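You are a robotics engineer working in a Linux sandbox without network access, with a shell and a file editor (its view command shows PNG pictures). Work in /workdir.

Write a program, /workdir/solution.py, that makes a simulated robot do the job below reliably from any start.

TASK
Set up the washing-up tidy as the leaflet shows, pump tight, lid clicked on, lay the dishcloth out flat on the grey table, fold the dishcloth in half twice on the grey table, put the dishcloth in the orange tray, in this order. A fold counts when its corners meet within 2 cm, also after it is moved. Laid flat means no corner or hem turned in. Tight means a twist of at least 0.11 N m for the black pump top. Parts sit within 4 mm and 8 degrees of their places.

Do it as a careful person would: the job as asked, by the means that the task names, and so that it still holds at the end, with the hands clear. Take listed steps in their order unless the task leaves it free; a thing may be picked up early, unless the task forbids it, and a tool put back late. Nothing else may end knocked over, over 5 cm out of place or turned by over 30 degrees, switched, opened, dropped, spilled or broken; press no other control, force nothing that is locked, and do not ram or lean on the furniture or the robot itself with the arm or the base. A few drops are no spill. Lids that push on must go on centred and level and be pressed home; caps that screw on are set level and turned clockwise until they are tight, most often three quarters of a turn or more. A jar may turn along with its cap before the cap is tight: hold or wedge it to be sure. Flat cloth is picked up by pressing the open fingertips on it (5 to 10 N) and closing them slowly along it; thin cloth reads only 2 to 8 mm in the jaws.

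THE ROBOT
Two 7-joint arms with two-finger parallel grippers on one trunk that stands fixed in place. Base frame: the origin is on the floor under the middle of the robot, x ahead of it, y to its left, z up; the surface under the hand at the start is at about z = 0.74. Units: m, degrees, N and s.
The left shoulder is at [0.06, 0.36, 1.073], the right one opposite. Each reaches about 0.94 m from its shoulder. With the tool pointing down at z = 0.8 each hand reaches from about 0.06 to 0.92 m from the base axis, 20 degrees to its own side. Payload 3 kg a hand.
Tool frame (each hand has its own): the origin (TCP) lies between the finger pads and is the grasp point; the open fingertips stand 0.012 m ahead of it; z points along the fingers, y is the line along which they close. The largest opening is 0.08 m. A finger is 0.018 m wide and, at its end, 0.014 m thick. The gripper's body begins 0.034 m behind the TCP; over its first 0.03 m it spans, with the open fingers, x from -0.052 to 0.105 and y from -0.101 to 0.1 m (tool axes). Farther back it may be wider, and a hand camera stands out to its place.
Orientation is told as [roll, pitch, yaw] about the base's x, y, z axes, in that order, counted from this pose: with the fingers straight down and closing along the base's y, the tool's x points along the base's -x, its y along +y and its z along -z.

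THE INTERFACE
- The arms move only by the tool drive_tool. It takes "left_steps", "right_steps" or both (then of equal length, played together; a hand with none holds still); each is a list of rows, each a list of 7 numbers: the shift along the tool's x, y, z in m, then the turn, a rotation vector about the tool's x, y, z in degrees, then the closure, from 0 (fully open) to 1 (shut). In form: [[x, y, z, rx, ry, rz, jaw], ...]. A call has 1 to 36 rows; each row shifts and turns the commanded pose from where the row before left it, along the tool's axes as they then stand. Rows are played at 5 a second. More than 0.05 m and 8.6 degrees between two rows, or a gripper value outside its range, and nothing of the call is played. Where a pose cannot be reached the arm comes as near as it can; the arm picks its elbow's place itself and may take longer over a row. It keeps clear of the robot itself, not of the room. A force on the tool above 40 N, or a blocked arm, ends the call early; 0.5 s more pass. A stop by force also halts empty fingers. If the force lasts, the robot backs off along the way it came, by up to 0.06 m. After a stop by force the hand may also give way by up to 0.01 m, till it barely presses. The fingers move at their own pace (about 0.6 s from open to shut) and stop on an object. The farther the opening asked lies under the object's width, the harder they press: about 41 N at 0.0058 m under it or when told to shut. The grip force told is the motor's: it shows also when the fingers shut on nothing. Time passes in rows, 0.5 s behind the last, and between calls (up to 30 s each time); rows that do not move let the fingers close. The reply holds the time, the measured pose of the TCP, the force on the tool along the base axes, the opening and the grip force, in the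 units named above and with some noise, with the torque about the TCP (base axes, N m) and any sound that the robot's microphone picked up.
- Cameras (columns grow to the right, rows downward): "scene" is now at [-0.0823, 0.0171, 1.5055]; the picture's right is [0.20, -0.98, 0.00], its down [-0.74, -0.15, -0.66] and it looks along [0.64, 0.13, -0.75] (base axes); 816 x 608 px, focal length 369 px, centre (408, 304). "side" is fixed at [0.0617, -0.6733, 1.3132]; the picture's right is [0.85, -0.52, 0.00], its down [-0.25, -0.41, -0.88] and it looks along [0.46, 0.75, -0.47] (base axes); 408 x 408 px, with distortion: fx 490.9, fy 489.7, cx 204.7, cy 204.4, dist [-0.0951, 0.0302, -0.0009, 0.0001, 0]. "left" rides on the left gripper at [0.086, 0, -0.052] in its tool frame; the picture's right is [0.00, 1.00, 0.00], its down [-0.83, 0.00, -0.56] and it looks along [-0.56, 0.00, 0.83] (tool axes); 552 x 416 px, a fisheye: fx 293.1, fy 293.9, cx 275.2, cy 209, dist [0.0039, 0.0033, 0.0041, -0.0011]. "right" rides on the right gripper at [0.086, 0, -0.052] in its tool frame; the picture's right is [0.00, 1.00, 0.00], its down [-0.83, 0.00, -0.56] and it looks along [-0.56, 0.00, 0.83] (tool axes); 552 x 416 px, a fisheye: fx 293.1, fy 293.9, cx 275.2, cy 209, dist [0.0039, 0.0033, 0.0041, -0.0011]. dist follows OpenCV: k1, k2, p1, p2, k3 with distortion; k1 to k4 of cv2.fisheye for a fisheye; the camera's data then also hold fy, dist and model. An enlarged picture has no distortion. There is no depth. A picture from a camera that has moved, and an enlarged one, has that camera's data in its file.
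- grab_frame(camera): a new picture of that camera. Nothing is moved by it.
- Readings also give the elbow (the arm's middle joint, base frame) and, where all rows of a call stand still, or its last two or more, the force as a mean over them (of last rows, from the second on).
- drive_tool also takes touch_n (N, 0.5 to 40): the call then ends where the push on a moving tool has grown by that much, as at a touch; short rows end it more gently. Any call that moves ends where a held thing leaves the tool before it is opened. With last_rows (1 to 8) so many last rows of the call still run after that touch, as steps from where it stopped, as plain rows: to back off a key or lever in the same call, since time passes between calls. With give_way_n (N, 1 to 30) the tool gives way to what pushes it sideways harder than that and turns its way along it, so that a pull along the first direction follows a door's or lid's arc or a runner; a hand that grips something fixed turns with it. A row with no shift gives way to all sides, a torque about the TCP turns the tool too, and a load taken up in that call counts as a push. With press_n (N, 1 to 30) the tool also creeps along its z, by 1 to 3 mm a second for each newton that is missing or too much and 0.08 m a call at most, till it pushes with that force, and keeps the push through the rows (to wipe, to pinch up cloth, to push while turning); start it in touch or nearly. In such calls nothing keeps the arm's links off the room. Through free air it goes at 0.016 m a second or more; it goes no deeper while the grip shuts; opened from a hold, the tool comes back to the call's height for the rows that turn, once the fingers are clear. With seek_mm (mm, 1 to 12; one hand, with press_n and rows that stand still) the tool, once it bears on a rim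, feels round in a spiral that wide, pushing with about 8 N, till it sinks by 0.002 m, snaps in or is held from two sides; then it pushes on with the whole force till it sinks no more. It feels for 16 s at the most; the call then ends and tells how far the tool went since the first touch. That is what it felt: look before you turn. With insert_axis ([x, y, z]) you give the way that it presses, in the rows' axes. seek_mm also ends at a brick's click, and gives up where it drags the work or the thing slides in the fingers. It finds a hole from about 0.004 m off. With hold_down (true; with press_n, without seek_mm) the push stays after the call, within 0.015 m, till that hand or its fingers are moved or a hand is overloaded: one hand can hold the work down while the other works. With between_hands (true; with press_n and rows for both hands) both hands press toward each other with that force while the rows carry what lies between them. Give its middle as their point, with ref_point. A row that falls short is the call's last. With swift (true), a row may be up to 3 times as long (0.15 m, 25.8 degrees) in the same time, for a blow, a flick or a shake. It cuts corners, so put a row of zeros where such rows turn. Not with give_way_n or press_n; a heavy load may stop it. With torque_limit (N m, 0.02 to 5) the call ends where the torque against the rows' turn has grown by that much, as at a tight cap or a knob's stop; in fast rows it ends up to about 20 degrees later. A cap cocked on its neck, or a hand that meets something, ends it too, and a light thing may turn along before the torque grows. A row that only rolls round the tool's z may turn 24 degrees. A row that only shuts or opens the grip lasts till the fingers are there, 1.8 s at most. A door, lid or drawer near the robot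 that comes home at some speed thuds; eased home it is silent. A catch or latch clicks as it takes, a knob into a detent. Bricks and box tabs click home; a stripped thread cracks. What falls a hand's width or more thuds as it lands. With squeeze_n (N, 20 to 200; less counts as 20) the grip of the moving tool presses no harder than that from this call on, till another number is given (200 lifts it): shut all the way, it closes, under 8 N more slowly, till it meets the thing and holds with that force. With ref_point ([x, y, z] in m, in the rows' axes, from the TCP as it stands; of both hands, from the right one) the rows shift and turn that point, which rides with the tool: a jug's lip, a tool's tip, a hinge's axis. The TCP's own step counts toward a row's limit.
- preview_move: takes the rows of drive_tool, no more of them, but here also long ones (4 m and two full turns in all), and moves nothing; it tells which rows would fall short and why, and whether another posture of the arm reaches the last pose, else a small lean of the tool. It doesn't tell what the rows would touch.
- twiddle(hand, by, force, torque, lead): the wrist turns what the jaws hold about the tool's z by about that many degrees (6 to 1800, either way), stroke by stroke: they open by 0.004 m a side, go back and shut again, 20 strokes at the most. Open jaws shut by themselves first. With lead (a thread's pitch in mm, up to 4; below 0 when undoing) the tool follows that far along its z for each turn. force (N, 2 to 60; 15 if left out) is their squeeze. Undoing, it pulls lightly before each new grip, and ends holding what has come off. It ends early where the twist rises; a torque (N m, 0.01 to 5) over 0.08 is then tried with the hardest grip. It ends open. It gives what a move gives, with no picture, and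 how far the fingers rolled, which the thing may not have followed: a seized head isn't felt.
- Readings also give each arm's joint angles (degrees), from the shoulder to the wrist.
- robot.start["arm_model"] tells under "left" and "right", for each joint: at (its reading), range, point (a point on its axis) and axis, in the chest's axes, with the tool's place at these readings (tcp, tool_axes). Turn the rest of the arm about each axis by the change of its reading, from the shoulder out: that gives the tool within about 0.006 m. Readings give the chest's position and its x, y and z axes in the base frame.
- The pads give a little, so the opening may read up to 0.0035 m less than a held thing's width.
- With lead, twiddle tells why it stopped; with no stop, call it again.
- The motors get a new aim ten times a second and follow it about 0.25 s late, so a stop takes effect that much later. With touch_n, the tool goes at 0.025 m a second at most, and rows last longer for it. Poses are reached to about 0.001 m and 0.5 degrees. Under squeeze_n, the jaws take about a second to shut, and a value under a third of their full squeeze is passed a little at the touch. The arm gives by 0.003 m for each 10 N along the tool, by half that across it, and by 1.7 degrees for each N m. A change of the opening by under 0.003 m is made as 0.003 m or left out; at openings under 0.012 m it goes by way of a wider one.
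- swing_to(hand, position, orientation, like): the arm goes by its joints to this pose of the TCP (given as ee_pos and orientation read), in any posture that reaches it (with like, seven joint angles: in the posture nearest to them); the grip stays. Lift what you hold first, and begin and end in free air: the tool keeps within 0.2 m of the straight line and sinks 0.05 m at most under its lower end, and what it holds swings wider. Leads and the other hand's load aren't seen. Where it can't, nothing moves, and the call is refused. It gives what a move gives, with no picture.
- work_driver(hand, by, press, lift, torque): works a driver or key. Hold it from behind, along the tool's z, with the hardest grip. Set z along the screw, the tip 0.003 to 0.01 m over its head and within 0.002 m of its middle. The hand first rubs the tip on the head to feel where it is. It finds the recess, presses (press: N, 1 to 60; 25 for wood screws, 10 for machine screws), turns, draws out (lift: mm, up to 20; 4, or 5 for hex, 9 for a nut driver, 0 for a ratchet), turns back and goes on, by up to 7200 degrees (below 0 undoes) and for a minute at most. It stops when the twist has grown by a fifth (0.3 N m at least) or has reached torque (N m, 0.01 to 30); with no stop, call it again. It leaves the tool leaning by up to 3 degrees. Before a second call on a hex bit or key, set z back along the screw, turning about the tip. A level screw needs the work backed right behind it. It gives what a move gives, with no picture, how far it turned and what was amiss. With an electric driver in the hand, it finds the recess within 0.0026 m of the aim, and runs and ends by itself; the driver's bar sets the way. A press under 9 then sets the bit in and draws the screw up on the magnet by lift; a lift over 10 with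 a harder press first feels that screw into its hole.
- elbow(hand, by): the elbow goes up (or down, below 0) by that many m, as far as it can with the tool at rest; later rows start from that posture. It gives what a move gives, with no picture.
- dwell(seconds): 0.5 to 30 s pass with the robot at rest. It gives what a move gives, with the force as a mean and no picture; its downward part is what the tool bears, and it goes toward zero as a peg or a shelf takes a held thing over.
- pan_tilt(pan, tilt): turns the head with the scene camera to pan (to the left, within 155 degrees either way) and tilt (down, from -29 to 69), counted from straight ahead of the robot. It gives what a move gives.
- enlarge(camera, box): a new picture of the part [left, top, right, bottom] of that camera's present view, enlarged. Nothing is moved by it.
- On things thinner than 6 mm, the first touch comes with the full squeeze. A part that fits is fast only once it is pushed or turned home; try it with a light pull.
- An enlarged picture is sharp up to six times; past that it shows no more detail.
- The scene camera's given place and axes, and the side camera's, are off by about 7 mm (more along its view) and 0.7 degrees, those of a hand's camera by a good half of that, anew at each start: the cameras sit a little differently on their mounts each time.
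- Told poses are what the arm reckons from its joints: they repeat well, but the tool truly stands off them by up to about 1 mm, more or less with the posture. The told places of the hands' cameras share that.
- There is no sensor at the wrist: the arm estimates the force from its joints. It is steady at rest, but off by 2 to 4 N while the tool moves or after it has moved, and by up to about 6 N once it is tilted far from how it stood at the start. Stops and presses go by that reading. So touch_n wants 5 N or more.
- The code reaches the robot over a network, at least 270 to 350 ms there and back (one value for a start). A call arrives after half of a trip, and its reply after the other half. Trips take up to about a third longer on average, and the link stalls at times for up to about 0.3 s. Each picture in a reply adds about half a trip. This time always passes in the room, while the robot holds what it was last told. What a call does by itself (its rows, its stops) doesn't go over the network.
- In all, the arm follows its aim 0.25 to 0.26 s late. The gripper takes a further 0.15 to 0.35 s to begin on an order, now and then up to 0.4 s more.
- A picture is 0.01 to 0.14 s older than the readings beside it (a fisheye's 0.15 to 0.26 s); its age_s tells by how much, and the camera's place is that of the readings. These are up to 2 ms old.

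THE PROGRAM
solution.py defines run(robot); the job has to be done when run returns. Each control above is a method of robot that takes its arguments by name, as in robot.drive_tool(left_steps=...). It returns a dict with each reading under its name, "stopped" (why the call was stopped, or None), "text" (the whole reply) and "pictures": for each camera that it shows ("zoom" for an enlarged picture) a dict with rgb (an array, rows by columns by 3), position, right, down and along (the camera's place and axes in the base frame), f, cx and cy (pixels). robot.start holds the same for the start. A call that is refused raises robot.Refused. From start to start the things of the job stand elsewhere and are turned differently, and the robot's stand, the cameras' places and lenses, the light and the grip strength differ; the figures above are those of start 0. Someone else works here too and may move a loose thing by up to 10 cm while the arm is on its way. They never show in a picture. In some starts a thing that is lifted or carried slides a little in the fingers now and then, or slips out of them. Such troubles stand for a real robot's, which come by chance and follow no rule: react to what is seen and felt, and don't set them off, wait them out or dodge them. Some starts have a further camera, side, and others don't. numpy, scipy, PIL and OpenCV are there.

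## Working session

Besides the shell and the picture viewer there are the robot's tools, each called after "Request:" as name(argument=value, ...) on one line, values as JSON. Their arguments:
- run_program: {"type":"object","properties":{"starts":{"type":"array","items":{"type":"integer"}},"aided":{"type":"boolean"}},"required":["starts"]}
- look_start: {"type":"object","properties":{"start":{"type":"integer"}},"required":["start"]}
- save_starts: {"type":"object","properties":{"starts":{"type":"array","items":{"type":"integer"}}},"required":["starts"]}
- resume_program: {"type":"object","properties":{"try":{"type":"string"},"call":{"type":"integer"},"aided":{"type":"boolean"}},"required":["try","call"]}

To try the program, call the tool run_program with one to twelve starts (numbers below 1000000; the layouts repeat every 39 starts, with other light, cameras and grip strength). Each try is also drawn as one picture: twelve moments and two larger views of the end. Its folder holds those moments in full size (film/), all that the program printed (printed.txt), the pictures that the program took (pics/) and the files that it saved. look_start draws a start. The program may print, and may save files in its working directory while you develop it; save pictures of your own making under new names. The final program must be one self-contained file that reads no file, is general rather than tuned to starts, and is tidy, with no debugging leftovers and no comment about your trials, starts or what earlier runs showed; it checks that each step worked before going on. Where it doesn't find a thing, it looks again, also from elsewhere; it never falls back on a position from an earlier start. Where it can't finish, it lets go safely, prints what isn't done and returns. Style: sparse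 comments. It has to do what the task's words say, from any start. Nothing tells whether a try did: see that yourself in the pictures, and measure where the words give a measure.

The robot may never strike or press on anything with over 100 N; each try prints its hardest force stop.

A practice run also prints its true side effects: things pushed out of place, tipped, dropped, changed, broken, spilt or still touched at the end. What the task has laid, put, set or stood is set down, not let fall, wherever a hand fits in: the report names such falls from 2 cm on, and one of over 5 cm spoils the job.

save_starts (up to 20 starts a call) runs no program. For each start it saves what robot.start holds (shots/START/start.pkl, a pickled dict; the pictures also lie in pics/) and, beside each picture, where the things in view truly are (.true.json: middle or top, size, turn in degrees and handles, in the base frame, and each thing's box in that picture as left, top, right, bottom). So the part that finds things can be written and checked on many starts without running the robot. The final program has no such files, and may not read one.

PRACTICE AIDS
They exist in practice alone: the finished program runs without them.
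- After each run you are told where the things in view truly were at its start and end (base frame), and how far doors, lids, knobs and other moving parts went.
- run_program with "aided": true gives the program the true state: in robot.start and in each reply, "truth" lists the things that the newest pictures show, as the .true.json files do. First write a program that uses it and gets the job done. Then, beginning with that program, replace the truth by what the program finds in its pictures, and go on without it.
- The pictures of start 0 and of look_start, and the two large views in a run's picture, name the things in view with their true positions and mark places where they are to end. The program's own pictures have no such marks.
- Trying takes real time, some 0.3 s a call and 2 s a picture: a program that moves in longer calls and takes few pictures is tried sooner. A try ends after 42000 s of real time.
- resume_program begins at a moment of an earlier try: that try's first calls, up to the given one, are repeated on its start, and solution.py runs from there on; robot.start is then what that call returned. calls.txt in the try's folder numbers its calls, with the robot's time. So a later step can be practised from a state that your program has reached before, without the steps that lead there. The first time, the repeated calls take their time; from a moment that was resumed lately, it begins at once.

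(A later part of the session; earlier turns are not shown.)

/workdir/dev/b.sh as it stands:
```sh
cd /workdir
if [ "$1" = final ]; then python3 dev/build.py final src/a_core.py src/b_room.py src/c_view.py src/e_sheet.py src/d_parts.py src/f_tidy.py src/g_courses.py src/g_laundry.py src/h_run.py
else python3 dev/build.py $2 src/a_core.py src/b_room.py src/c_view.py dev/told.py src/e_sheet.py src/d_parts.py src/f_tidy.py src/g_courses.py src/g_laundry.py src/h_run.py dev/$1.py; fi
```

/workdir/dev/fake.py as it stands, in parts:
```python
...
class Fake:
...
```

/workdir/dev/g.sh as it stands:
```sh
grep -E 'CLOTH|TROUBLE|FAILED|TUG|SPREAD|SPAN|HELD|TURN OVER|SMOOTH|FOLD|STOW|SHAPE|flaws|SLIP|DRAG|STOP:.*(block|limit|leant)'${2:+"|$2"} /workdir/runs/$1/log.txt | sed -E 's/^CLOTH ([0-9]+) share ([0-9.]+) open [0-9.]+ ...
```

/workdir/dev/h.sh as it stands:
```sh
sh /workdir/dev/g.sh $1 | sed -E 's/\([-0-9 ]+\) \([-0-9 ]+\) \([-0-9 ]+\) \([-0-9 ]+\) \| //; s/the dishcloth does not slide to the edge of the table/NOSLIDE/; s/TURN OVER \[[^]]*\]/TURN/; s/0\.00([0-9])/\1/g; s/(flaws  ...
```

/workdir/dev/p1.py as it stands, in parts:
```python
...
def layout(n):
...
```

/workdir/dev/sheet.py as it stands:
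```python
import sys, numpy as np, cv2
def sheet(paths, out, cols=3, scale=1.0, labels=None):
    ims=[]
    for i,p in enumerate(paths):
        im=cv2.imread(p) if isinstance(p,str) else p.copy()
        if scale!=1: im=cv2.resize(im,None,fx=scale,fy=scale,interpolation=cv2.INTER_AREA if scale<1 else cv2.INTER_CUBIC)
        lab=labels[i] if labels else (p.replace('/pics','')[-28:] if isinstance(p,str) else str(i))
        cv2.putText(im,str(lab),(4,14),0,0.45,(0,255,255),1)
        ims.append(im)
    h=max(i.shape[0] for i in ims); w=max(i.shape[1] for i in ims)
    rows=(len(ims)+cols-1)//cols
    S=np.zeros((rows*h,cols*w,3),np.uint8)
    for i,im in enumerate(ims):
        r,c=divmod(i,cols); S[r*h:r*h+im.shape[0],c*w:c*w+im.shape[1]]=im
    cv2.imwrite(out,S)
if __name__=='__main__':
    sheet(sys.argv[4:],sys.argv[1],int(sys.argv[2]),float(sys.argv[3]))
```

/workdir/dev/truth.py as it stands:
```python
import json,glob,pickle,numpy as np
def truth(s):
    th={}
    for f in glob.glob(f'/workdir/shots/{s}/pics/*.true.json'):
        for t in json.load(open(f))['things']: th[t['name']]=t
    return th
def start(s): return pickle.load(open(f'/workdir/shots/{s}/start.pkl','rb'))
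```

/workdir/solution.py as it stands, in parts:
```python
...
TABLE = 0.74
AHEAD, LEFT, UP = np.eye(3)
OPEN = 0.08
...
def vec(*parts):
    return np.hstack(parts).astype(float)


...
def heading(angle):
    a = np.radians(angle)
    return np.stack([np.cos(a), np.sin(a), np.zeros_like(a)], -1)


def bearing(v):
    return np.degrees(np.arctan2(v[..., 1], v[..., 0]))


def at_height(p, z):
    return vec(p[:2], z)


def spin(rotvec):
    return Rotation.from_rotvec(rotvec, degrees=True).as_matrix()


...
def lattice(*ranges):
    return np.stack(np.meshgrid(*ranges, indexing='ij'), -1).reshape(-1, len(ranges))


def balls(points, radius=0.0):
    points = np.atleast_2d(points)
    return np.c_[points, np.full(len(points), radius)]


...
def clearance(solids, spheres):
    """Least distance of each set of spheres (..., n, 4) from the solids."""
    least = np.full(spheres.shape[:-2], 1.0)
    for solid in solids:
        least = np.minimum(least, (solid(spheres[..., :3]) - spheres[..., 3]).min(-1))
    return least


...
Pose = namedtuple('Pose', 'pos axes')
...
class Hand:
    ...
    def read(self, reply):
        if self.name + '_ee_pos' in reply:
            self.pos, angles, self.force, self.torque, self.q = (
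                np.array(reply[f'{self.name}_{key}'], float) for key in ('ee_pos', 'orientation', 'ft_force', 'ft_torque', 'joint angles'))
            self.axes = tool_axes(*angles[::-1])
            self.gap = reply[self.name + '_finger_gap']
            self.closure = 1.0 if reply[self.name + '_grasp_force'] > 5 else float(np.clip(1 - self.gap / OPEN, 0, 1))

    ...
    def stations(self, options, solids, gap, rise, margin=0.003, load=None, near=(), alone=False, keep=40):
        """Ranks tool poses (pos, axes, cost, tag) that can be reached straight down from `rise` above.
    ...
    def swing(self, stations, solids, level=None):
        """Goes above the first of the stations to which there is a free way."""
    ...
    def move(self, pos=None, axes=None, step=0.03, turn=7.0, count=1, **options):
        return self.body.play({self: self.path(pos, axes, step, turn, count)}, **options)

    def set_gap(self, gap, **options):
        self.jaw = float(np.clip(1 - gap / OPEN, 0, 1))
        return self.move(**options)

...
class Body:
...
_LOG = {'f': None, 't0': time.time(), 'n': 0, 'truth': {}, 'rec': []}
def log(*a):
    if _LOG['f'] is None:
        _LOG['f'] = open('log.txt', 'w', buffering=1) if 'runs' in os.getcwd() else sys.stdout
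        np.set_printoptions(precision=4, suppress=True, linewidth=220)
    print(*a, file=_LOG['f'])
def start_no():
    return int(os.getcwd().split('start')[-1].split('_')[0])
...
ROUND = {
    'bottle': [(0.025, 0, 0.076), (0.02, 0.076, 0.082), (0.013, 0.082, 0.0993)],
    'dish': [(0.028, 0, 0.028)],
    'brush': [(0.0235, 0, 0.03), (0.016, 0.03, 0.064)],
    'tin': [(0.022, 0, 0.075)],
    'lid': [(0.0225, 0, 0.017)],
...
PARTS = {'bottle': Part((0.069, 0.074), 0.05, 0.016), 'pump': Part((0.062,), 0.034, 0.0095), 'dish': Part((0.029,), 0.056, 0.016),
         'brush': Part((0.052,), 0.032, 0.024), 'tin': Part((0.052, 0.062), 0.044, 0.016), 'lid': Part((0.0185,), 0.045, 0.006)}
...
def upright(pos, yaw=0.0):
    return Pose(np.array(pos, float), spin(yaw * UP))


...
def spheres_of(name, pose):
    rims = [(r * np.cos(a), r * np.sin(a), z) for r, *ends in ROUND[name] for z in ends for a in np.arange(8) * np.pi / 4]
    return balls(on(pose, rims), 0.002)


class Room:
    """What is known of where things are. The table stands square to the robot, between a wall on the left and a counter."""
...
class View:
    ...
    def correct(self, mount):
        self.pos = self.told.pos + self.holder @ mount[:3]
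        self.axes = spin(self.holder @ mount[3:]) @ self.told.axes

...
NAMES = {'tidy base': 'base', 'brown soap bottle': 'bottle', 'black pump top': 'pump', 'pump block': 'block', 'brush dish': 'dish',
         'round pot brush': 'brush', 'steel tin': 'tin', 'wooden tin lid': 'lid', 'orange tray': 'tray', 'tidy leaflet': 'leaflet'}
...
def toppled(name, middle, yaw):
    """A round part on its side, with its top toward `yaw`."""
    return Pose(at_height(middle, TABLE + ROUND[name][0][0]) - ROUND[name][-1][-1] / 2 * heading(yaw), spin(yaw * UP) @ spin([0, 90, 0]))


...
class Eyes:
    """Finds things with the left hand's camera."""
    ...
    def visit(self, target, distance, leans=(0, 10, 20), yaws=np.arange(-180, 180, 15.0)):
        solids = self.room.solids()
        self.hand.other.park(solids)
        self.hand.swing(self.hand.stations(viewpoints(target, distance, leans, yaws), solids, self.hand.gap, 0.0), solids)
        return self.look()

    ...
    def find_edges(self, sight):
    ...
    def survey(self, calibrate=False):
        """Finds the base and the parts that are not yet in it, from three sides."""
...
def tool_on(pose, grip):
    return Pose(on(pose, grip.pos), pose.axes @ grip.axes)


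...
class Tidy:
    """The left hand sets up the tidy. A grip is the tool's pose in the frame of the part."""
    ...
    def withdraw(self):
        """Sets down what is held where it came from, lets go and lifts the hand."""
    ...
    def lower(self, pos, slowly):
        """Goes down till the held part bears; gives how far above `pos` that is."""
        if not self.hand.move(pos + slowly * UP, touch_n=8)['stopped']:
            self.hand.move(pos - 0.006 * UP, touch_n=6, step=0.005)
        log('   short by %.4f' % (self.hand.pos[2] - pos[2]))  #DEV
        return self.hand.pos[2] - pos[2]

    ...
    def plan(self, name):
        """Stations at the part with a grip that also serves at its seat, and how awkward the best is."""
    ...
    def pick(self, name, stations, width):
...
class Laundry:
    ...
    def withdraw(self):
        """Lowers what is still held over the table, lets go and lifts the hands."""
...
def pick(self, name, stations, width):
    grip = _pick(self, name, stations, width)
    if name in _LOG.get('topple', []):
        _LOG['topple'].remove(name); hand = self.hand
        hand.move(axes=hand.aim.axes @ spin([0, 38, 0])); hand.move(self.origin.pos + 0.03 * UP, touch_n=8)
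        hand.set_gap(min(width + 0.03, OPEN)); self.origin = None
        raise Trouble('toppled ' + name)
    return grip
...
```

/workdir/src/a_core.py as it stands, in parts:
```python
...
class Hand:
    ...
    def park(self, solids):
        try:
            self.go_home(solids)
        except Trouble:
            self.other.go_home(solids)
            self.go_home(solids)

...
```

```bash
cd /workdir; for s in 90 118 119; do echo == $s; sh dev/h.sh 031_start$s; done
```

```text
== 90
(+3) C3 0.21 h79 91 31 178 96 TUG 0.15 0.37 
C4 0.21 h59 88 44 186 98 TUG 0.18 0.32 
(+1) C6 0.25 h40 124 113 203 92 TUG 0.17 0.31 
(+2) C9 0.28 h36 179 110 215 110 SPREAD away [0.12, 0.14] nip 0 HELD [23, 25] SPAN 0.205 2 23 
C10 0.94 h23 257 331 278 325 TURN 0.33 
C11 0.97 h16 264 331 277 328 !! the hands cannot do that together 
(+1) C13 0.98 h14 267 328 274 331 SMOOTH 
C14 0.99 h9 270 329 274 332 flaws [0.21 0.97 0.74 0.61 0.53 0.79 0.79] FOLD 
C15 0.98 h11 268 333 277 329 HELD [2, 2] SMOOTH 
C16 0.51 h13 269 4 273 8 SHAPE [279 164 273 167.] errors [10 -1 11 -1.] FOLD 
C17 0.51 h13 272 2 275 8 HELD [26, 26] SMOOTH 
C18 0.26 h21 9 7 8 8 SHAPE [170 139 171 139.] errors [4 1 6 1.] STOW 
C19 0.27 h20 9 8 8 8 HELD [42] 
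C20 0.26 h20 13 8 11 7 SHAPE [139 167 137 170.] errors [-0 -2 -3 0.] #245 t655.3 drive[3] {touch_n: 6} L[0.533,0.0453,0.7736] STOP:row 3 (left hand): the force on the tool passed #423 t1004.
== 118
(+1) C1 0.31 h72 87 51 224 172 !! the left arm was stopped: stopped (left hand): the held thing left the tool; the commanded pose is now the 
(+1) C3 0.31 h72 87 51 224 172 TUG 0.07 0.25 
C4 0.39 h62 87 113 258 185 SPREAD away [0.08, 0.14] nip 0 HELD [51, 26] SPAN 0.205 26 26 
C5 0.96 h17 276 326 264 329 SMOOTH 
C6 0.99 h9 276 331 272 332 TURN 0.33 
C7 0.98 h8 274 332 271 330 HELD [19, 19] 
C8 1.01 h6 274 335 278 334 SMOOTH 
C9 1.02 h6 274 335 278 334 flaws [-0.35 0.69 0.67 0.6 0.56 0.49 0.55] FOLD 
C10 1.00 h6 273 334 277 331 HELD [19, 19] SMOOTH 
C11 0.52 h8 275 4 276 2 SHAPE [279 167 274 169.] errors [4 0 3 1.] FOLD 
C12 0.51 h8 275 4 276 2 HELD [26, 26] SMOOTH 
C13 0.26 h16 6 3 2 2 SHAPE [171 137 170 139.] errors [3 0 2 0.] STOW 
C14 0.26 h17 9 5 2 3 HELD [45] 
C15 0.26 h20 18 17 3 5 SHAPE [138 168 135 170.] errors [-4 1 -2 -2.] 
== 119
(+1) C1 0.36 h57 72 78 236 182 !! the brush does not go into its place !! the grip on the brush has missed !! the grip on the brush has missed !! the brush is not where it was 
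(+1) C3 0.37 h57 71 88 244 182 SPREAD away [0.07, 0.14] nip 0 HELD [21, 27] SPAN 0.216 21 27 
C4 0.89 h29 276 264 269 333 TURN 0.33 
C5 0.97 h11 276 327 266 326 HELD [2, 18] 
(+1) C7 1.01 h6 277 335 270 333 SMOOTH 
C8 1.01 h6 277 334 271 333 flaws [-0.21 0.64 0.76 0.64 0.68 0.52 0.53] FOLD 
C9 1.02 h6 276 335 273 335 HELD [2, 2] SMOOTH 
C10 0.51 h12 277 7 272 1 SHAPE [278 167 275 167.] errors [ 4 0 2 -3.] FOLD 
C11 0.51 h12 277 6 273 2 HELD [27, 27] SMOOTH 
C12 0.27 h18 6 6 6 4 SHAPE [172 138 171 138.] errors [ 6 0 4 -1.] STOW 
C13 0.27 h18 9 7 7 4 HELD [48] 
C14 0.26 h20 8 4 4 5 SHAPE [136 169 135 171.] errors [-4 -3 -3 -1.] 
```

```bash
cd /workdir; python3 dev/sheet.py /tmp/s.png 3 0.9 runs/031_start83/top08.jpg runs/031_start83/top09.jpg runs/031_start83/top11.jpg runs/031_start83/top12.jpg runs/031_start83/top14.jpg runs/031_start83/top21.jpg; grep -nE "^CLOTH (8|9|10|11|12|13|14) |offer|PLAN|edges" runs/031_start83/log.txt | head -44 | cut -c1-200
```

```text
4:edges 0.3440 0.5995
41:edges 0.3400 0.5980
57:   PLAN right 0.5 (array([ 0.7715, -0.191 ,  0.76  ]), np.float64(-1.2722218725854067e-14))
77:   PLAN left 0.3 -120
89:   PLAN both 5.1 (90, 0, 0, 0) (-90, 20, -15, 0) apart 0.023
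114:   offer off [176.  144.1] y 5 true - seen [[37.0, -32.0, 1.0], [6.0, 0.0, 1.0]]
116:   PLAN left 0.3 -120
125:   offer off [-7.1  0. ] y 1 true - seen [[44.0, -40.0, 1.0], [23.0, 1.0, 1.0]]
127:   PLAN left 0.3 -90
136:   offer off [-3.1 -0. ] y -0 true - seen [[41.0, -38.0, 1.0], [23.0, 0.0, 1.0]]
137:   PLAN both 5.2 (-90, (0, -11), 25) (90, (-9, 2), 25) apart 0.036
155:CLOTH 8 share 1.00 open 0.98 top 13 (615 -172  5) (345 -165  1) (361  169  2) (594  115 13) | 270 334 239 288 max 425 
157:   PLAN left 0.2 60
163:   PLAN right 0.5 0
173:CLOTH 9 share 1.01 open 0.99 top 20 (615 -172  5) (345 -165  1) (361  169  2) (627  152 20) | 270 334 267 325 max 425 
176:   PLAN both 2.1 -120 -60 apart 0.078
191:CLOTH 10 share 1.01 open 0.99 top 21 (729  117  5) (728 -150  1) (392 -144  2) (401  120 21) | 267 336 265 328 max 426 
193:   PLAN right 0.4 -90
201:   PLAN left 0.5 -60
212:CLOTH 11 share 1.01 open 0.99 top 18 (729  117  5) (728 -150  1) (392 -144  2) (399  122 18) | 267 336 267 330 max 427 
215:   offer off [74.4 72.1] y 2 true - seen [[4.0, -5.0, 18.0], [-1.0, 2.0, 2.0]]
217:   PLAN left 0.3 -60
225:CLOTH 12 share 1.01 open 0.98 top 21 (654  118  5) (655 -149  1) (321 -147 -2) (326  119 21) | 267 334 267 328 max 426 
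226:   offer off [0. 0.] y 1 true - seen [[5.0, -9.0, 21.0], [0.0, 2.0, -2.0]]
227:   PLAN both 4.4 (-90, (0, 0), 25) (90, (0, 0), 25) apart 0.026
244:CLOTH 13 share 1.00 open 0.98 top 29 (654  118  5) (655 -149  1) (320 -146 -3) (340  103 29) | 267 335 252 315 max 426 
246:   PLAN right 0.3 0
256:CLOTH 14 share 1.00 open 0.99 top 25 (697  121  5) (699 -151  1) (364 -146  2) (398   93 25) | 272 335 242 301 max 427 
258:   offer off [41.5 43. ] y -0 true - seen [[36.0, -31.0, 25.0], [0.0, -0.0, 2.0]]
260:   PLAN left 0.3 120
269:   offer off [0. 0.] y -0 true - seen [[25.0, -25.0, 29.0], [2.0, 2.0, -1.0]]
270:   PLAN both 4.6 (-90, (0, -11), 25) (90, (0, 0), 25) apart 0.056
289:   PLAN right 0.3 0
302:   offer off [47.8 47.8] y -1 true - seen [[36.0, -31.0, 25.0], [-1.0, 0.0, 2.0]]
304:   PLAN left 0.3 120
313:   offer off [ 0. -0.] y -0 true - seen [[25.0, -26.0, 28.0], [2.0, 2.0, -1.0]]
314:   PLAN both 4.6 (-90, (0, 0), 25) (90, (0, 0), 25) apart 0.026
333:   PLAN right 0.3 0
356:   PLAN right 0.8 -150
364:   PLAN left 0.4 -150
377:   offer off [47.1 46.5] y -0 true - seen [[5.0, -6.0, 20.0], [-1.0, 0.0, 2.0]]
379:   PLAN left 0.3 -90
388:   offer off [0. 0.] y 0 true - seen [[7.0, -9.0, 21.0], [1.0, 1.0, -1.0]]
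389:   PLAN both 8.1 (-90, (9, -2), 0) (90, (0, 11), 12) apart 0.036
```

View /tmp/s.png

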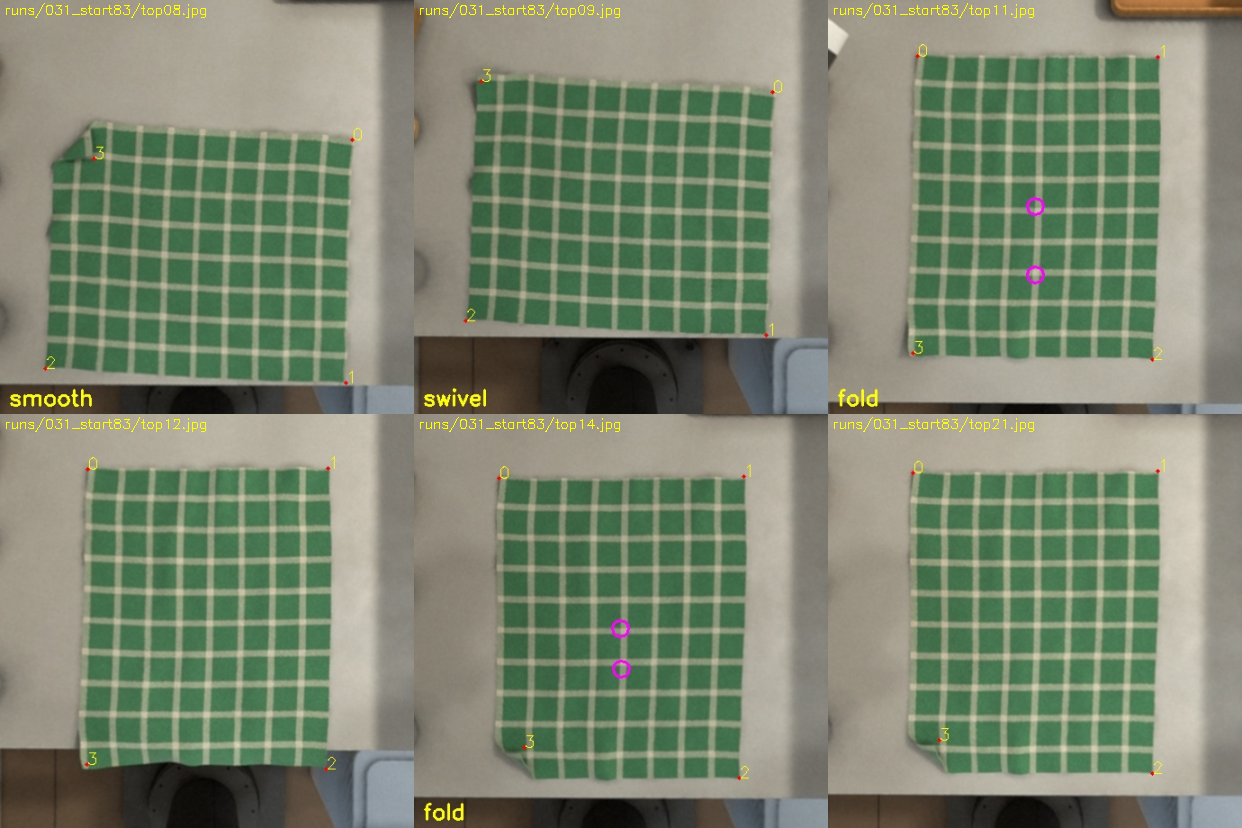

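```bash
cd /workdir; grep -nE -B9 -A7 "force on the tool passed" runs/031_start90/log.txt | cut -c1-250; grep -nE "TROUBLE|short by|SEEN brush|PLAN brush|gap |guesses|SEEN dish.*moved" runs/031_start119/log.txt | cut -c1-200 | sed -n '8,50p'
```

```text
358-   SEEN pump fit 1.97 at [0.4521 0.4158 0.757 ] yaw 43 moved [ 0.1 -2.4] err [ 0.9 -2. ] true yaw 133 tilt 90 foot 0.728
359-  #239 t636.6 drive[1]  L[0.5065,0.4605,0.834] o[0.2,30.0,-47.3] F[-2.1,0.2,0.9] T[-0.02,-0.19,-0.06] g0.0597  
360-  #240 t639.8 drive[3] {'touch_n': 8} L[0.5063,0.4604,0.7737] o[0.1,30.0,-47.3] F[-2.8,0.3,1.1] T[-0.12,-0.25,-0.11] g0.0597  
361-  #241 t641.9 drive[1]  L[0.5063,0.4604,0.7738] o[0.1,30.0,-47.3] F[-2.9,0.4,1.0] T[-0.12,-0.26,-0.11] g0.0391  
362-   gap 0.0391
363-  #242 t643.9 drive[6]  L[0.5058,0.4601,0.8937] o[0.1,30.0,-47.3] F[-2.6,3.1,-0.7] T[-0.2,-0.16,-0.11] g0.0391  
364-  #243 t648.5 swing  L[0.5328,0.0442,0.8943] o[0.0,30.1,-150.1] F[-4.1,2.3,-0.8] T[-0.36,-0.37,-0.11] g0.0391  
365-PLAN relay 0.04 [0.5326 0.0451 0.7738] 2.6
366-  #244 t653.8 drive[4] {'touch_n': 8} L[0.5326,0.0452,0.7826] o[0.0,30.1,-149.9] F[-3.8,1.5,0.4] T[-0.23,-0.46,-0.11] g0.0391  
367:  #245 t655.3 drive[3] {'touch_n': 6} L[0.533,0.0453,0.7736] o[0.0,30.1,-149.9] F[-3.0,2.5,0.5] T[-0.26,-0.26,0.03] g0.0391 STOP:row 3 (left hand): the force on the tool passed its limit at 40 N (the readings are from after the stop) {'stops so f
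368-   short by -0.0002
369-  #246 t656.4 drive[1]  L[0.5328,0.0453,0.7736] o[0.0,30.1,-149.9] F[-1.7,1.9,-1.6] T[-0.28,-0.3,0.02] g0.0391  {'stops so far': '1, the hardest at 40 N'}
370-  #247 t657.9 drive[1]  L[0.5328,0.0453,0.7736] o[0.0,30.1,-149.9] F[-1.4,2.0,-1.6] T[-0.29,-0.29,0.03] g0.0501  {'stops so far': '1, the hardest at 40 N'}
371-  #248 t659.5 drive[4]  L[0.5326,0.0455,0.8933] o[0.0,30.0,-149.9] F[-2.6,2.7,-0.5] T[-0.33,-0.21,-0.26] g0.0501  {'stops so far': '1, the hardest at 40 N'}
372-  #249 t663.3 swing  L[0.7222,0.328,1.1596] o[0.0,21.8,29.9] F[-0.7,0.8,-0.7] T[0.03,-0.16,0.09] g0.0501  {'stops so far': '1, the hardest at 40 N'}
373-  #250 t-1.0 enlar {'camera': 'left', 'box': [110, 0, 440, 295]}   {'1.20 times; it has an f, cx and cy of its own': ''}
374-  #251 t666.6 swing  L[0.6632,0.2578,1.1224] o[-0.1,7.0,80.0] F[-0.1,2.6,0.6] T[-0.15,-0.09,0.08] g0.0501  {'stops so far': '1, the hardest at 40 N'}
--
591-   SEEN dish fit 1.39 at [0.8525 0.3232 0.746 ] yaw 160 moved [-0.7 -0.7] err [0.5 0.2] true yaw 18 tilt 0 foot 0.746
592-PLAN brush 1.2 0.0 0.052 room 0.0220 0.0114
593-  #417 t991.0 drive[1]  L[0.8534,0.3237,0.8882] o[0.1,0.2,-139.9] F[-2.2,2.5,-0.8] T[-0.28,-0.11,0.02] g0.0521  {'stops so far': '1, the hardest at 40 N'}
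594-  #418 t994.8 swing  L[0.5123,0.3396,0.9129] o[0.4,0.0,-50.0] F[-0.2,0.4,-1.3] T[0.0,-0.21,-0.07] g0.0521  {'stops so far': '1, the hardest at 40 N'}
595-  #419 t997.6 drive[2] {'touch_n': 8} L[0.5121,0.3397,0.8626] o[0.3,0.1,-50.1] F[-0.5,2.1,0.4] T[-0.27,-0.08,0.18] g0.0521  {'stops so far': '1, the hardest at 40 N'}
596-  #420 t-1.0 grab_ {'camera': 'left'}   
597-   SEEN brush fit 0.75 at [0.5135 0.3351 0.74  ] yaw 0 moved [ 1.1 -4.2] err [ 1.5 -3.9] true yaw 118 tilt 0 foot 0.740
598-  #421 t999.4 drive[1]  L[0.5136,0.3348,0.8527] o[0.3,0.1,-50.1] F[-0.8,0.9,0.5] T[-0.23,-0.05,0.14] g0.0521  {'stops so far': '1, the hardest at 40 N'}
599-  #422 t1002.7 drive[3] {'touch_n': 8} L[0.5135,0.3352,0.7926] o[0.3,0.0,-50.0] F[-0.3,1.6,0.3] T[-0.16,-0.03,0.1] g0.0521  {'stops so far': '1, the hardest at 40 N'}
600:  #423 t1004.1 drive[1]  L[0.5136,0.3355,0.7928] o[0.3,0.0,-50.0] F[-1.0,1.3,0.1] T[-0.03,-0.12,0.0] g0.0309 STOP:row 1 (left hand): the force on the tool passed its limit at 40 N (the readings are from after the stop) {'stops so far': '2, the ha
601-   gap 0.0309
602-  #424 t1006.1 drive[6]  L[0.5132,0.3356,0.9117] o[0.4,0.1,-50.0] F[-0.7,2.5,-0.8] T[-0.18,-0.24,-0.18] g0.0307  {'stops so far': '2, the hardest at 40 N'}
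603-  #425 t1010.1 swing  L[0.8537,0.3244,0.9124] o[0.2,-0.1,-139.8] F[-3.4,2.3,-1.2] T[-0.2,-0.34,0.07] g0.0306  {'stops so far': '2, the hardest at 40 N'}
604-  #426 t-1.0 grab_ {'camera': 'left'}   
605-   SEEN dish fit 1.16 at [0.8525 0.3231 0.746 ] yaw 160 moved [-0.7 -0.8] err [0.5 0.1] true yaw 18 tilt 0 foot 0.746
606-  #427 t1011.8 drive[1]  L[0.8527,0.323,0.912] o[0.2,-0.1,-139.7] F[-2.3,2.9,-1.6] T[-0.32,-0.2,0.09] g0.0306  {'stops so far': '2, the hardest at 40 N'}
607-  #428 t1016.0 drive[3] {'touch_n': 8} L[0.8527,0.3228,0.8324] o[-0.1,0.1,-140.2] F[-1.7,1.4,-2.2] T[-0.11,-0.15,0.13] g0.0306  {'stops so far': '2, the hardest at 40 N'}
244:   SEEN dish fit 1.13 at [0.3698 0.358  0.74  ] yaw 0 moved [1.4 0.7] err [ 0.8 -1. ] true yaw -142 tilt 0 foot 0.740
248:   gap 0.0552
256:   SEEN dish well fit 0.77 at [0.6631 0.3383 0.74  ] yaw 0 moved [ 0.1 -0. ] err [ 0.1 -0.7] true yaw -96 tilt 0 foot 0.740
260:   short by 0.0001
265:   SEEN dish fit 1.22 at [0.6626 0.3374 0.746 ] yaw -90 moved [-0.5 -0.8] err [-0.4 -1.6] true yaw 128 tilt 0 foot 0.746
266:PLAN brush 2.1 0.0 0.052 room 0.0220 0.0110
271:   SEEN brush fit 0.86 at [0.3863 0.1697 0.74  ] yaw 0 moved [1.5 4.5] err [0.3 2.7] true yaw -106 tilt 0 foot 0.740
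275:   gap 0.0319
279:   SEEN dish fit 1.39 at [0.6626 0.3381 0.746 ] yaw -90 moved [-0.5 -0.1] err [-0.4 -0.9] true yaw 128 tilt 0 foot 0.746
283:   short by 0.0236
314:TROUBLE the brush does not go into its place
320:   short by 0.0001
334:   guesses [('brush', np.float32(0.8)), ('brush', np.float32(-0.01)), ('brush', np.float32(0.16)), ('lying brush', np.float32(1.18))]
335:   SEEN brush fit 1.96 at [0.4095 0.1917 0.7635] yaw -131 err [24.5 26.7] true yaw -104 tilt 0 foot 0.740
336:PLAN brush 4.3 -45.0 0.052 room 0.0087 0.0087
341:   SEEN brush fit 0.85 at [0.4027 0.1789 0.7635] yaw -141 moved [ -6.8 -12.8] err [17.7 13.9] true yaw -104 tilt 0 foot 0.740
345:   gap 0.0
346:TROUBLE the grip on the brush has missed
360:   guesses [('brush', np.float32(0.82)), ('brush', np.float32(0.0)), ('brush', np.float32(0.13)), ('lying brush', np.float32(1.15))]
361:   SEEN brush fit 1.92 at [0.4169 0.1972 0.7635] yaw -130 err [23.9 27.2] true yaw -84 tilt 0 foot 0.740
362:PLAN brush 4.3 -45.0 0.052 room 0.0087 0.0089
367:   SEEN brush fit 0.82 at [0.4121 0.2001 0.7635] yaw -122 moved [-4.8  2.9] err [19.1 30.1] true yaw -84 tilt 0 foot 0.740
371:   gap 0.0431
372:TROUBLE the grip on the brush has missed
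386:   guesses [('brush', np.float32(0.81)), ('brush', np.float32(-0.0)), ('brush', np.float32(0.14)), ('lying brush', np.float32(1.14))]
387:   SEEN brush fit 1.89 at [0.414  0.1997 0.7635] yaw -126 err [21.  29.7] true yaw -84 tilt 0 foot 0.740
388:PLAN brush 4.3 -45.0 0.052 room 0.0087 0.0088
393:   SEEN brush fit 0.00 at [0.4221 0.19   0.7635] yaw -135 moved [ 8.1 -9.7] err [ -6.9 -73. ] true yaw -83 tilt 0 foot 0.740
394:TROUBLE the brush is not where it was
408:   guesses [('brush', np.float32(0.96)), ('brush', np.float32(0.01)), ('brush', np.float32(0.16)), ('lying brush', np.float32(1.08))]
409:   SEEN brush fit 2.13 at [0.4278 0.2621 0.74  ] yaw 0 err [-1.2 -0.9] true yaw -83 tilt 0 foot 0.740
410:PLAN brush 1.4 0.0 0.052 room 0.0220 0.0139
415:   SEEN brush fit 0.66 at [0.4317 0.2617 0.74  ] yaw 0 moved [ 3.8 -0.4] err [ 2.7 -1.3] true yaw -83 tilt 0 foot 0.740
419:   gap 0.0314
423:   SEEN dish fit 1.41 at [0.6638 0.3395 0.746 ] yaw -90 moved [0.9 0.4] err [-0.2 -0.5] true yaw 128 tilt 0 foot 0.746
427:   short by -0.0003
432:   SEEN brush fit 0.60 at [0.6608 0.3355 0.75  ] yaw 10 moved [-3.3 -3.9] err [-2.2 -2.5] true yaw -73 tilt 0 foot 0.750
444:   gap 0.044
455:   short by -0.0002
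471:   gap 0.044
479:   short by 0.0005
```

```bash
cd /workdir; cat dev/y2.py | head -40; cat dev/p9.py | head -40; ls shots | wc -l; ls pics | head; df -h /workdir | tail -1
```

```text
"""Lying parts in the survey pictures of a run: y2.py DIR first-picture-numbers."""
from y1 import *
def sights_of(d):
    L=open(d+'/log.txt').read().split('\n'); m=[l for l in L if l.startswith('mount')]
    mount=np.array(re.findall(r'-?\d+\.\d*',m[0].split(']')[0]),float)/np.repeat([1000,1],3)
    R=recs(d); Z=[int(f.split('/')[-1][:3]) for f in sorted(glob.glob(d+'/pics/*zoom.json'))]; v=View(pic(d,Z[0]))
    grey=np.median(v.sample(ground_grid(vec(0.58,0.22,TABLE),0.12,0.005),shades(v.rgb)),(0,1))
    W=[int(f.split('/')[-1][:3]) for f in sorted(glob.glob(d+'/pics/*left.json'))[1:]]
    for kind,N in (('enlarge',Z),('grab_frame',W)):
      for i,n in zip([i for i,r in enumerate(R) if r[0]==kind],N):
        o=next(r[2]['left_orientation'] for r in R[i::-1] if 'left_orientation' in r[2])
        yield i+1,n,(lambda o=o,n=n:Sight(pic(d,n),tool_axes(*o[::-1]),mount,grey)),{t['name']:t for t in R[i][2].get('truth',[])}
if __name__=='__main__':
    import time
    S=[s for s in sights_of('/workdir/runs/030_start42') if s[1]>=265]
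    for k in (0,3,6):
        sights=[s[2]() for s in S[k:k+3]]; centre=vec(.52,.3,TABLE); t0=time.time()
        for name in ('tin','bottle','brush'):
            turns=[toppled(name,centre,yaw).axes for yaw in range(0,360,15)]
            g=scan('lying '+name,sights,centre,0.31,turns,[],ROUND[name][0][0],0.004); p,f=settle(name,sights,g,0.008,12)
            print(name,on(g,0.0375*UP).round(3),on(p,0.0375*UP).round(4),round(bearing(p.axes[:,2])),'%.2f'%f,[round(float(s.match('lying '+name,p.pos[None],p.axes[None])[0]),2) for s in sights],round(time.time()-t0,1))
"""Planning for toppled parts."""
from p1 import *
mod.trace=lambda *a:None; mod.log=lambda *a:None
for n in map(int,sys.argv[1:]):
    f=Fake(n); body=Body(f); room=layout(n); job=Tidy(body,room,None); h=body.left; r=np.random.default_rng(n); out=[]
    body.right.park(room.solids()); body.left.park(room.solids())
    for name in PARTS:
        if name in('bottle','brush','tin'):
            o=room.things[name]
            while 1:
                p=toppled(name,o.pos+r.normal(0,.04,3),r.uniform(0,360))
                if clearance(room.solids(name)[1:],spheres_of(name,p))>0.002 and p.pos[0]>room.front+.04: break
            room.things[name]=p; t0=time.process_time()
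            try:
                cost,st=job.plan(name); out.append('%s %.1f'%(name,cost))
                if cost>8:
                    def pick(name,stations,width):
                        if not stations: raise Trouble('no pick')
                        s=h.swing(stations,room.solids()); job.g=s.tag; room.things.pop(name); return s.tag
                    class Ey:
                        def survey(s):
                            P=h.aim; room.things[name]=Pose(P.pos-RISE*UP-P.axes@job.g.axes.T@job.g.pos,P.axes@job.g.axes.T)
                    job.pick=pick; job.eyes=Ey(); job.lay_free(name); cost,st=job.plan(name); out.append('-> %.1f'%cost)
                if not st: raise Trouble('no plan')
                s=h.swing(st,room.solids()); grip=s.tag
                h.load=spheres_of(name,Pose(-grip.pos@grip.axes,grip.axes.T)); room.things.pop(name)
                h.swing(job.puts(name,grip),room.solids())
            except Trouble as e: out.append('!!! %s'%e)
            out.append('(%.0fs) |'%(time.process_time()-t0))
        h.load=np.zeros((0,4))
        room.things[name]=upright(room.seat(name),bearing(room.things['base'].axes[:,0])-90); room.fitted.append(name)
    print(n,*out,flush=True)
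20
/dev/vda        252G  2.1G   80G   3% /
```

```bash
cd /workdir; mkdir -p /tmp/src_031 && cp src/*.py /tmp/src_031/; cat > dev/keep.py <<'E'
_look = Eyes.look
def look(self, wide=False):
    got = {}
    call = self.body.call
    def spy(control, **a):
        got['r'] = call(control, **a); return got['r']
    self.body.call = spy
    try: sight = _look(self, wide)
    finally: del self.body.call
    if _LOG.get('keep') and 'runs' in os.getcwd():
        p = dict(got['r']['pictures']['left' if wide else 'zoom']); p['rgb'] = cv2.imencode('.png', np.asarray(p['rgb'], np.uint8))[1]
        with open('sights.pkl', 'ab') as f:
            pickle.dump(dict(tag=_LOG['keep'], n=_LOG['n'], wide=wide, picture=p, holder=self.hand.axes, tcp=self.hand.pos, gap=self.hand.gap, mount=self.mount, grey=self.grey,
                             truth={NAMES.get(k, k): v for k, v in _LOG['truth'].items()}, things={k: tuple(v) for k, v in self.room.things.items()},
                             edges=(self.room.front, self.room.wall), fitted=list(self.room.fitted), load=self.hand.load), f)
    return sight
Eyes.look = look
def topple(tidy, name, grip, origin, random):
    hand, room = tidy.hand, tidy.room
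    solids, options = room.solids()[1:], []
    for k in range(150):
        yaw = random.uniform(0, 360); foot = origin.pos + random.normal(0, 0.02 + k / 3000, 3) * (1, 1, 0)
        if foot[0] < room.front + 0.09 or clearance(solids, spheres_of(name, toppled(name, foot + ROUND[name][-1][-1] / 2 * heading(yaw), yaw))) < 0.008: continue
        for roll in range(0, 360, 90):
            pose = Pose(at_height(foot, TABLE + ROUND[name][0][0] * np.sin(np.radians(55))), spin(yaw * UP) @ spin([0, 55, 0]) @ spin(roll * UP))
            options.append((*tool_on(pose, grip), k / 50, yaw))
    station = hand.swing(hand.stations(options, room.solids(), OPEN, 0.1), room.solids())
    tidy.lower(station.pos, 0.008); hand.set_gap(OPEN); tidy.origin, hand.load = None, np.zeros((0, 4))
    hand.move(station.above)
    log('TOPPLED', name, 'toward', round(station.tag))
    return station.tag
E
cat dev/keep.py > dev/r_lie.py; cat >> dev/r_lie.py <<'E'
def run(robot):
    body, room = Body(robot), Room(); eyes = Eyes(body, room); _LOG['keep'] = 'explore'
    first = eyes.visit(vec(0.48, 0.3, TABLE), 0.5, yaws=(0, -15, 15)); eyes.find_edges(first); eyes.survey(calibrate=True)
    first.correct(eyes.mount); eyes.find_edges(first)
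    room.cloth = balls(lattice(room.front + np.arange(0.05, 0.5, 0.05), room.wall - np.arange(0.5, 0.9, 0.05), [TABLE + 0.03]), 0.04)
    tidy, hand, random = Tidy(body, room, eyes), body.left, np.random.default_rng(start_no())
    where = lambda name: np.array({NAMES.get(k): v for k, v in _LOG['truth'].items()}[name]['centre'])
    def close(name, tag):
        _LOG['keep'] = tag; yaw = random.uniform(-180, 180)
        for distance, more in ((0.25, 0), (0.25, 120), (0.18, 120)):
            try: eyes.visit(at_height(where(name), TABLE + 0.02), distance, (0, 10, 20), yaw + more + np.arange(-60, 61, 15.0))
            except Trouble as t: log('no view', t)
    for name in ('brush', 'bottle', 'tin'):
        for attempt in range(2):
            try:
                if name == 'brush' and not attempt: close(name, 'upright ' + name)
                _LOG['keep'] = 'pick ' + name
                origin = room.things[name]; grip = tidy.pick(name, tidy.plan(name)[1], PARTS[name].width)
                yaw = topple(tidy, name, grip, origin, random)
                room.things[name] = toppled(name, where(name), yaw)
                close(name, 'lying %s %.0f' % (name, yaw))
                room.things[name] = toppled(name, where(name), yaw)
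                break
            except Trouble as t:
                log('TROUBLE', t); tidy.withdraw(); _LOG['keep'] = 'again ' + name
                eyes.visit(vec(room.front + 0.23, room.wall - 0.25, TABLE), 0.5)
                t = {NAMES.get(k): v for k, v in _LOG['truth'].items()}[name]
                if t['tilt'] > 45:
                    room.things[name] = toppled(name, where(name), 0); close(name, 'lying %s ?' % name); break
                room.things[name] = upright(at_height(where(name), TABLE))
    _LOG['keep'] = 'survey'
    for distance, leans, yaw in zip((0.5, 0.46, 0.46), ((0, 10, 20), (15, 5, 25), (10, 0, 20)), (0, 80, -150)):
        with suppress(Trouble): eyes.visit(vec(room.front + 0.23, room.wall - 0.25, TABLE), distance, leans, yaw + np.array([0, 15, -15, 30, -30]))
    _LOG['keep'] = 'mouth'
    with suppress(Trouble):
        tin = room.things['tin']
        for more in (0, 180):
            eyes.visit(at_height(where('tin'), TABLE + 0.02), 0.25, (35, 45, 25), bearing(tin.axes[:, 2]) + more + np.array([0, 15, -15, 30, -30]))
E
sh dev/b.sh r_lie; python3 -c "import ast;ast.parse(open('solution.py').read())"; cat dev/fake.py | head -60
```

```text
"""Kinematic stand-in for the robot: only for catching coding errors and timing plans."""
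import sys; sys.path.insert(0,'/workdir/dev')
import numpy as np, mod
from mod import *
from truth import truth, start
class Fake:
    class Refused(Exception): pass
    def __init__(s,n):
        s.start=dict(start(n)); s.T=truth(n); s.start['truth']=list(s.T.values()); s.b=Body(s); s.t=0; s.first=True
        s.q={h.name:h.q for h in (s.b.left,s.b.right)}; s.gap={'left':0.08,'right':0.08}
    def reply(s):
        r={'t':s.t,'stopped':None,'text':'','pictures':s.start['pictures']}
        for h in (s.b.left,s.b.right):
            p,a=h.chain.pose(s.q[h.name]); n=h.name
            r.update({n+'_ee_pos':p.round(4).tolist(),n+'_orientation':Rotation.from_matrix(a*[-1,1,-1]).as_euler('xyz',degrees=True).round(1).tolist(),n+'_ft_force':[0,0,0],n+'_ft_torque':[0,0,0],n+'_joint angles':s.q[n].round(1).tolist(),n+'_finger_gap':s.gap[n],n+'_grasp_force':0})
        return r
    def swing_to(s,hand,position,orientation,like): s.q[hand]=np.array(like); s.t+=2; return s.reply()
    def drive_tool(s,left_steps=None,right_steps=None,**kw):
        for h,rows in ((s.b.left,left_steps),(s.b.right,right_steps)):
            if not rows: continue
            p,a=h.chain.pose(s.q[h.name])
            for r in rows:
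                assert norm(np.array(r[:3]))<0.0501 and (norm(np.array(r[3:6]))<8.6 or abs(r[5])<24.01),r
                p=p+a@r[:3]; a=a@spin(r[3:6]); s.q[h.name]=h.chain.approach(s.q[h.name],p,a,3); s.gap[h.name]=0.08*(1-r[6])
        s.t+=0.8+0.2*len(left_steps or right_steps); return s.reply()
    def __getattr__(s,n): return lambda **kw: s.reply()
```

```bash
cd /workdir; sh dev/b.sh r_lie mod; cd dev; cat > z1.py <<'E'
from p1 import *
import time
mod.trace=lambda *a:None
for n in (0,3,8):
    f=Fake(n); body=Body(f); room=layout(n); job=Tidy(body,room,None); h=body.left; r=np.random.default_rng(n)
    body.right.park(room.solids()); body.left.park(room.solids())
    for name in ('brush','bottle','tin'):
        t0=time.time(); o=room.things[name]; s=h.swing(job.plan(name)[1],room.solids()); room.things.pop(name)
        try: yaw=mod.topple(job,name,s.tag,o,r)
        except Trouble as e: print('!!',e); yaw=0
        room.things[name]=toppled(name,o.pos,yaw); print(n,name,round(time.time()-t0,1))
E
python3 z1.py 2>&1 | grep -v PLAN | tail -30; cd ..; sh dev/b.sh r_lie
```

```text
   short by -0.0060
TOPPLED brush toward 229
0 brush 0.4
   short by -0.0060
TOPPLED bottle toward 222
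0 bottle 1.2
   short by -0.0060
TOPPLED tin toward 322
0 tin 1.3
!! there is no free way for the left arm
3 brush 0.6
   short by -0.0060
TOPPLED bottle toward 276
3 bottle 2.1
   short by -0.0060
TOPPLED tin toward 284
3 tin 0.7
   short by -0.0060
TOPPLED brush toward 300
8 brush 0.5
   short by -0.0060
TOPPLED bottle toward 291
8 bottle 1.6
   short by -0.0060
TOPPLED tin toward 305
8 tin 0.6
```

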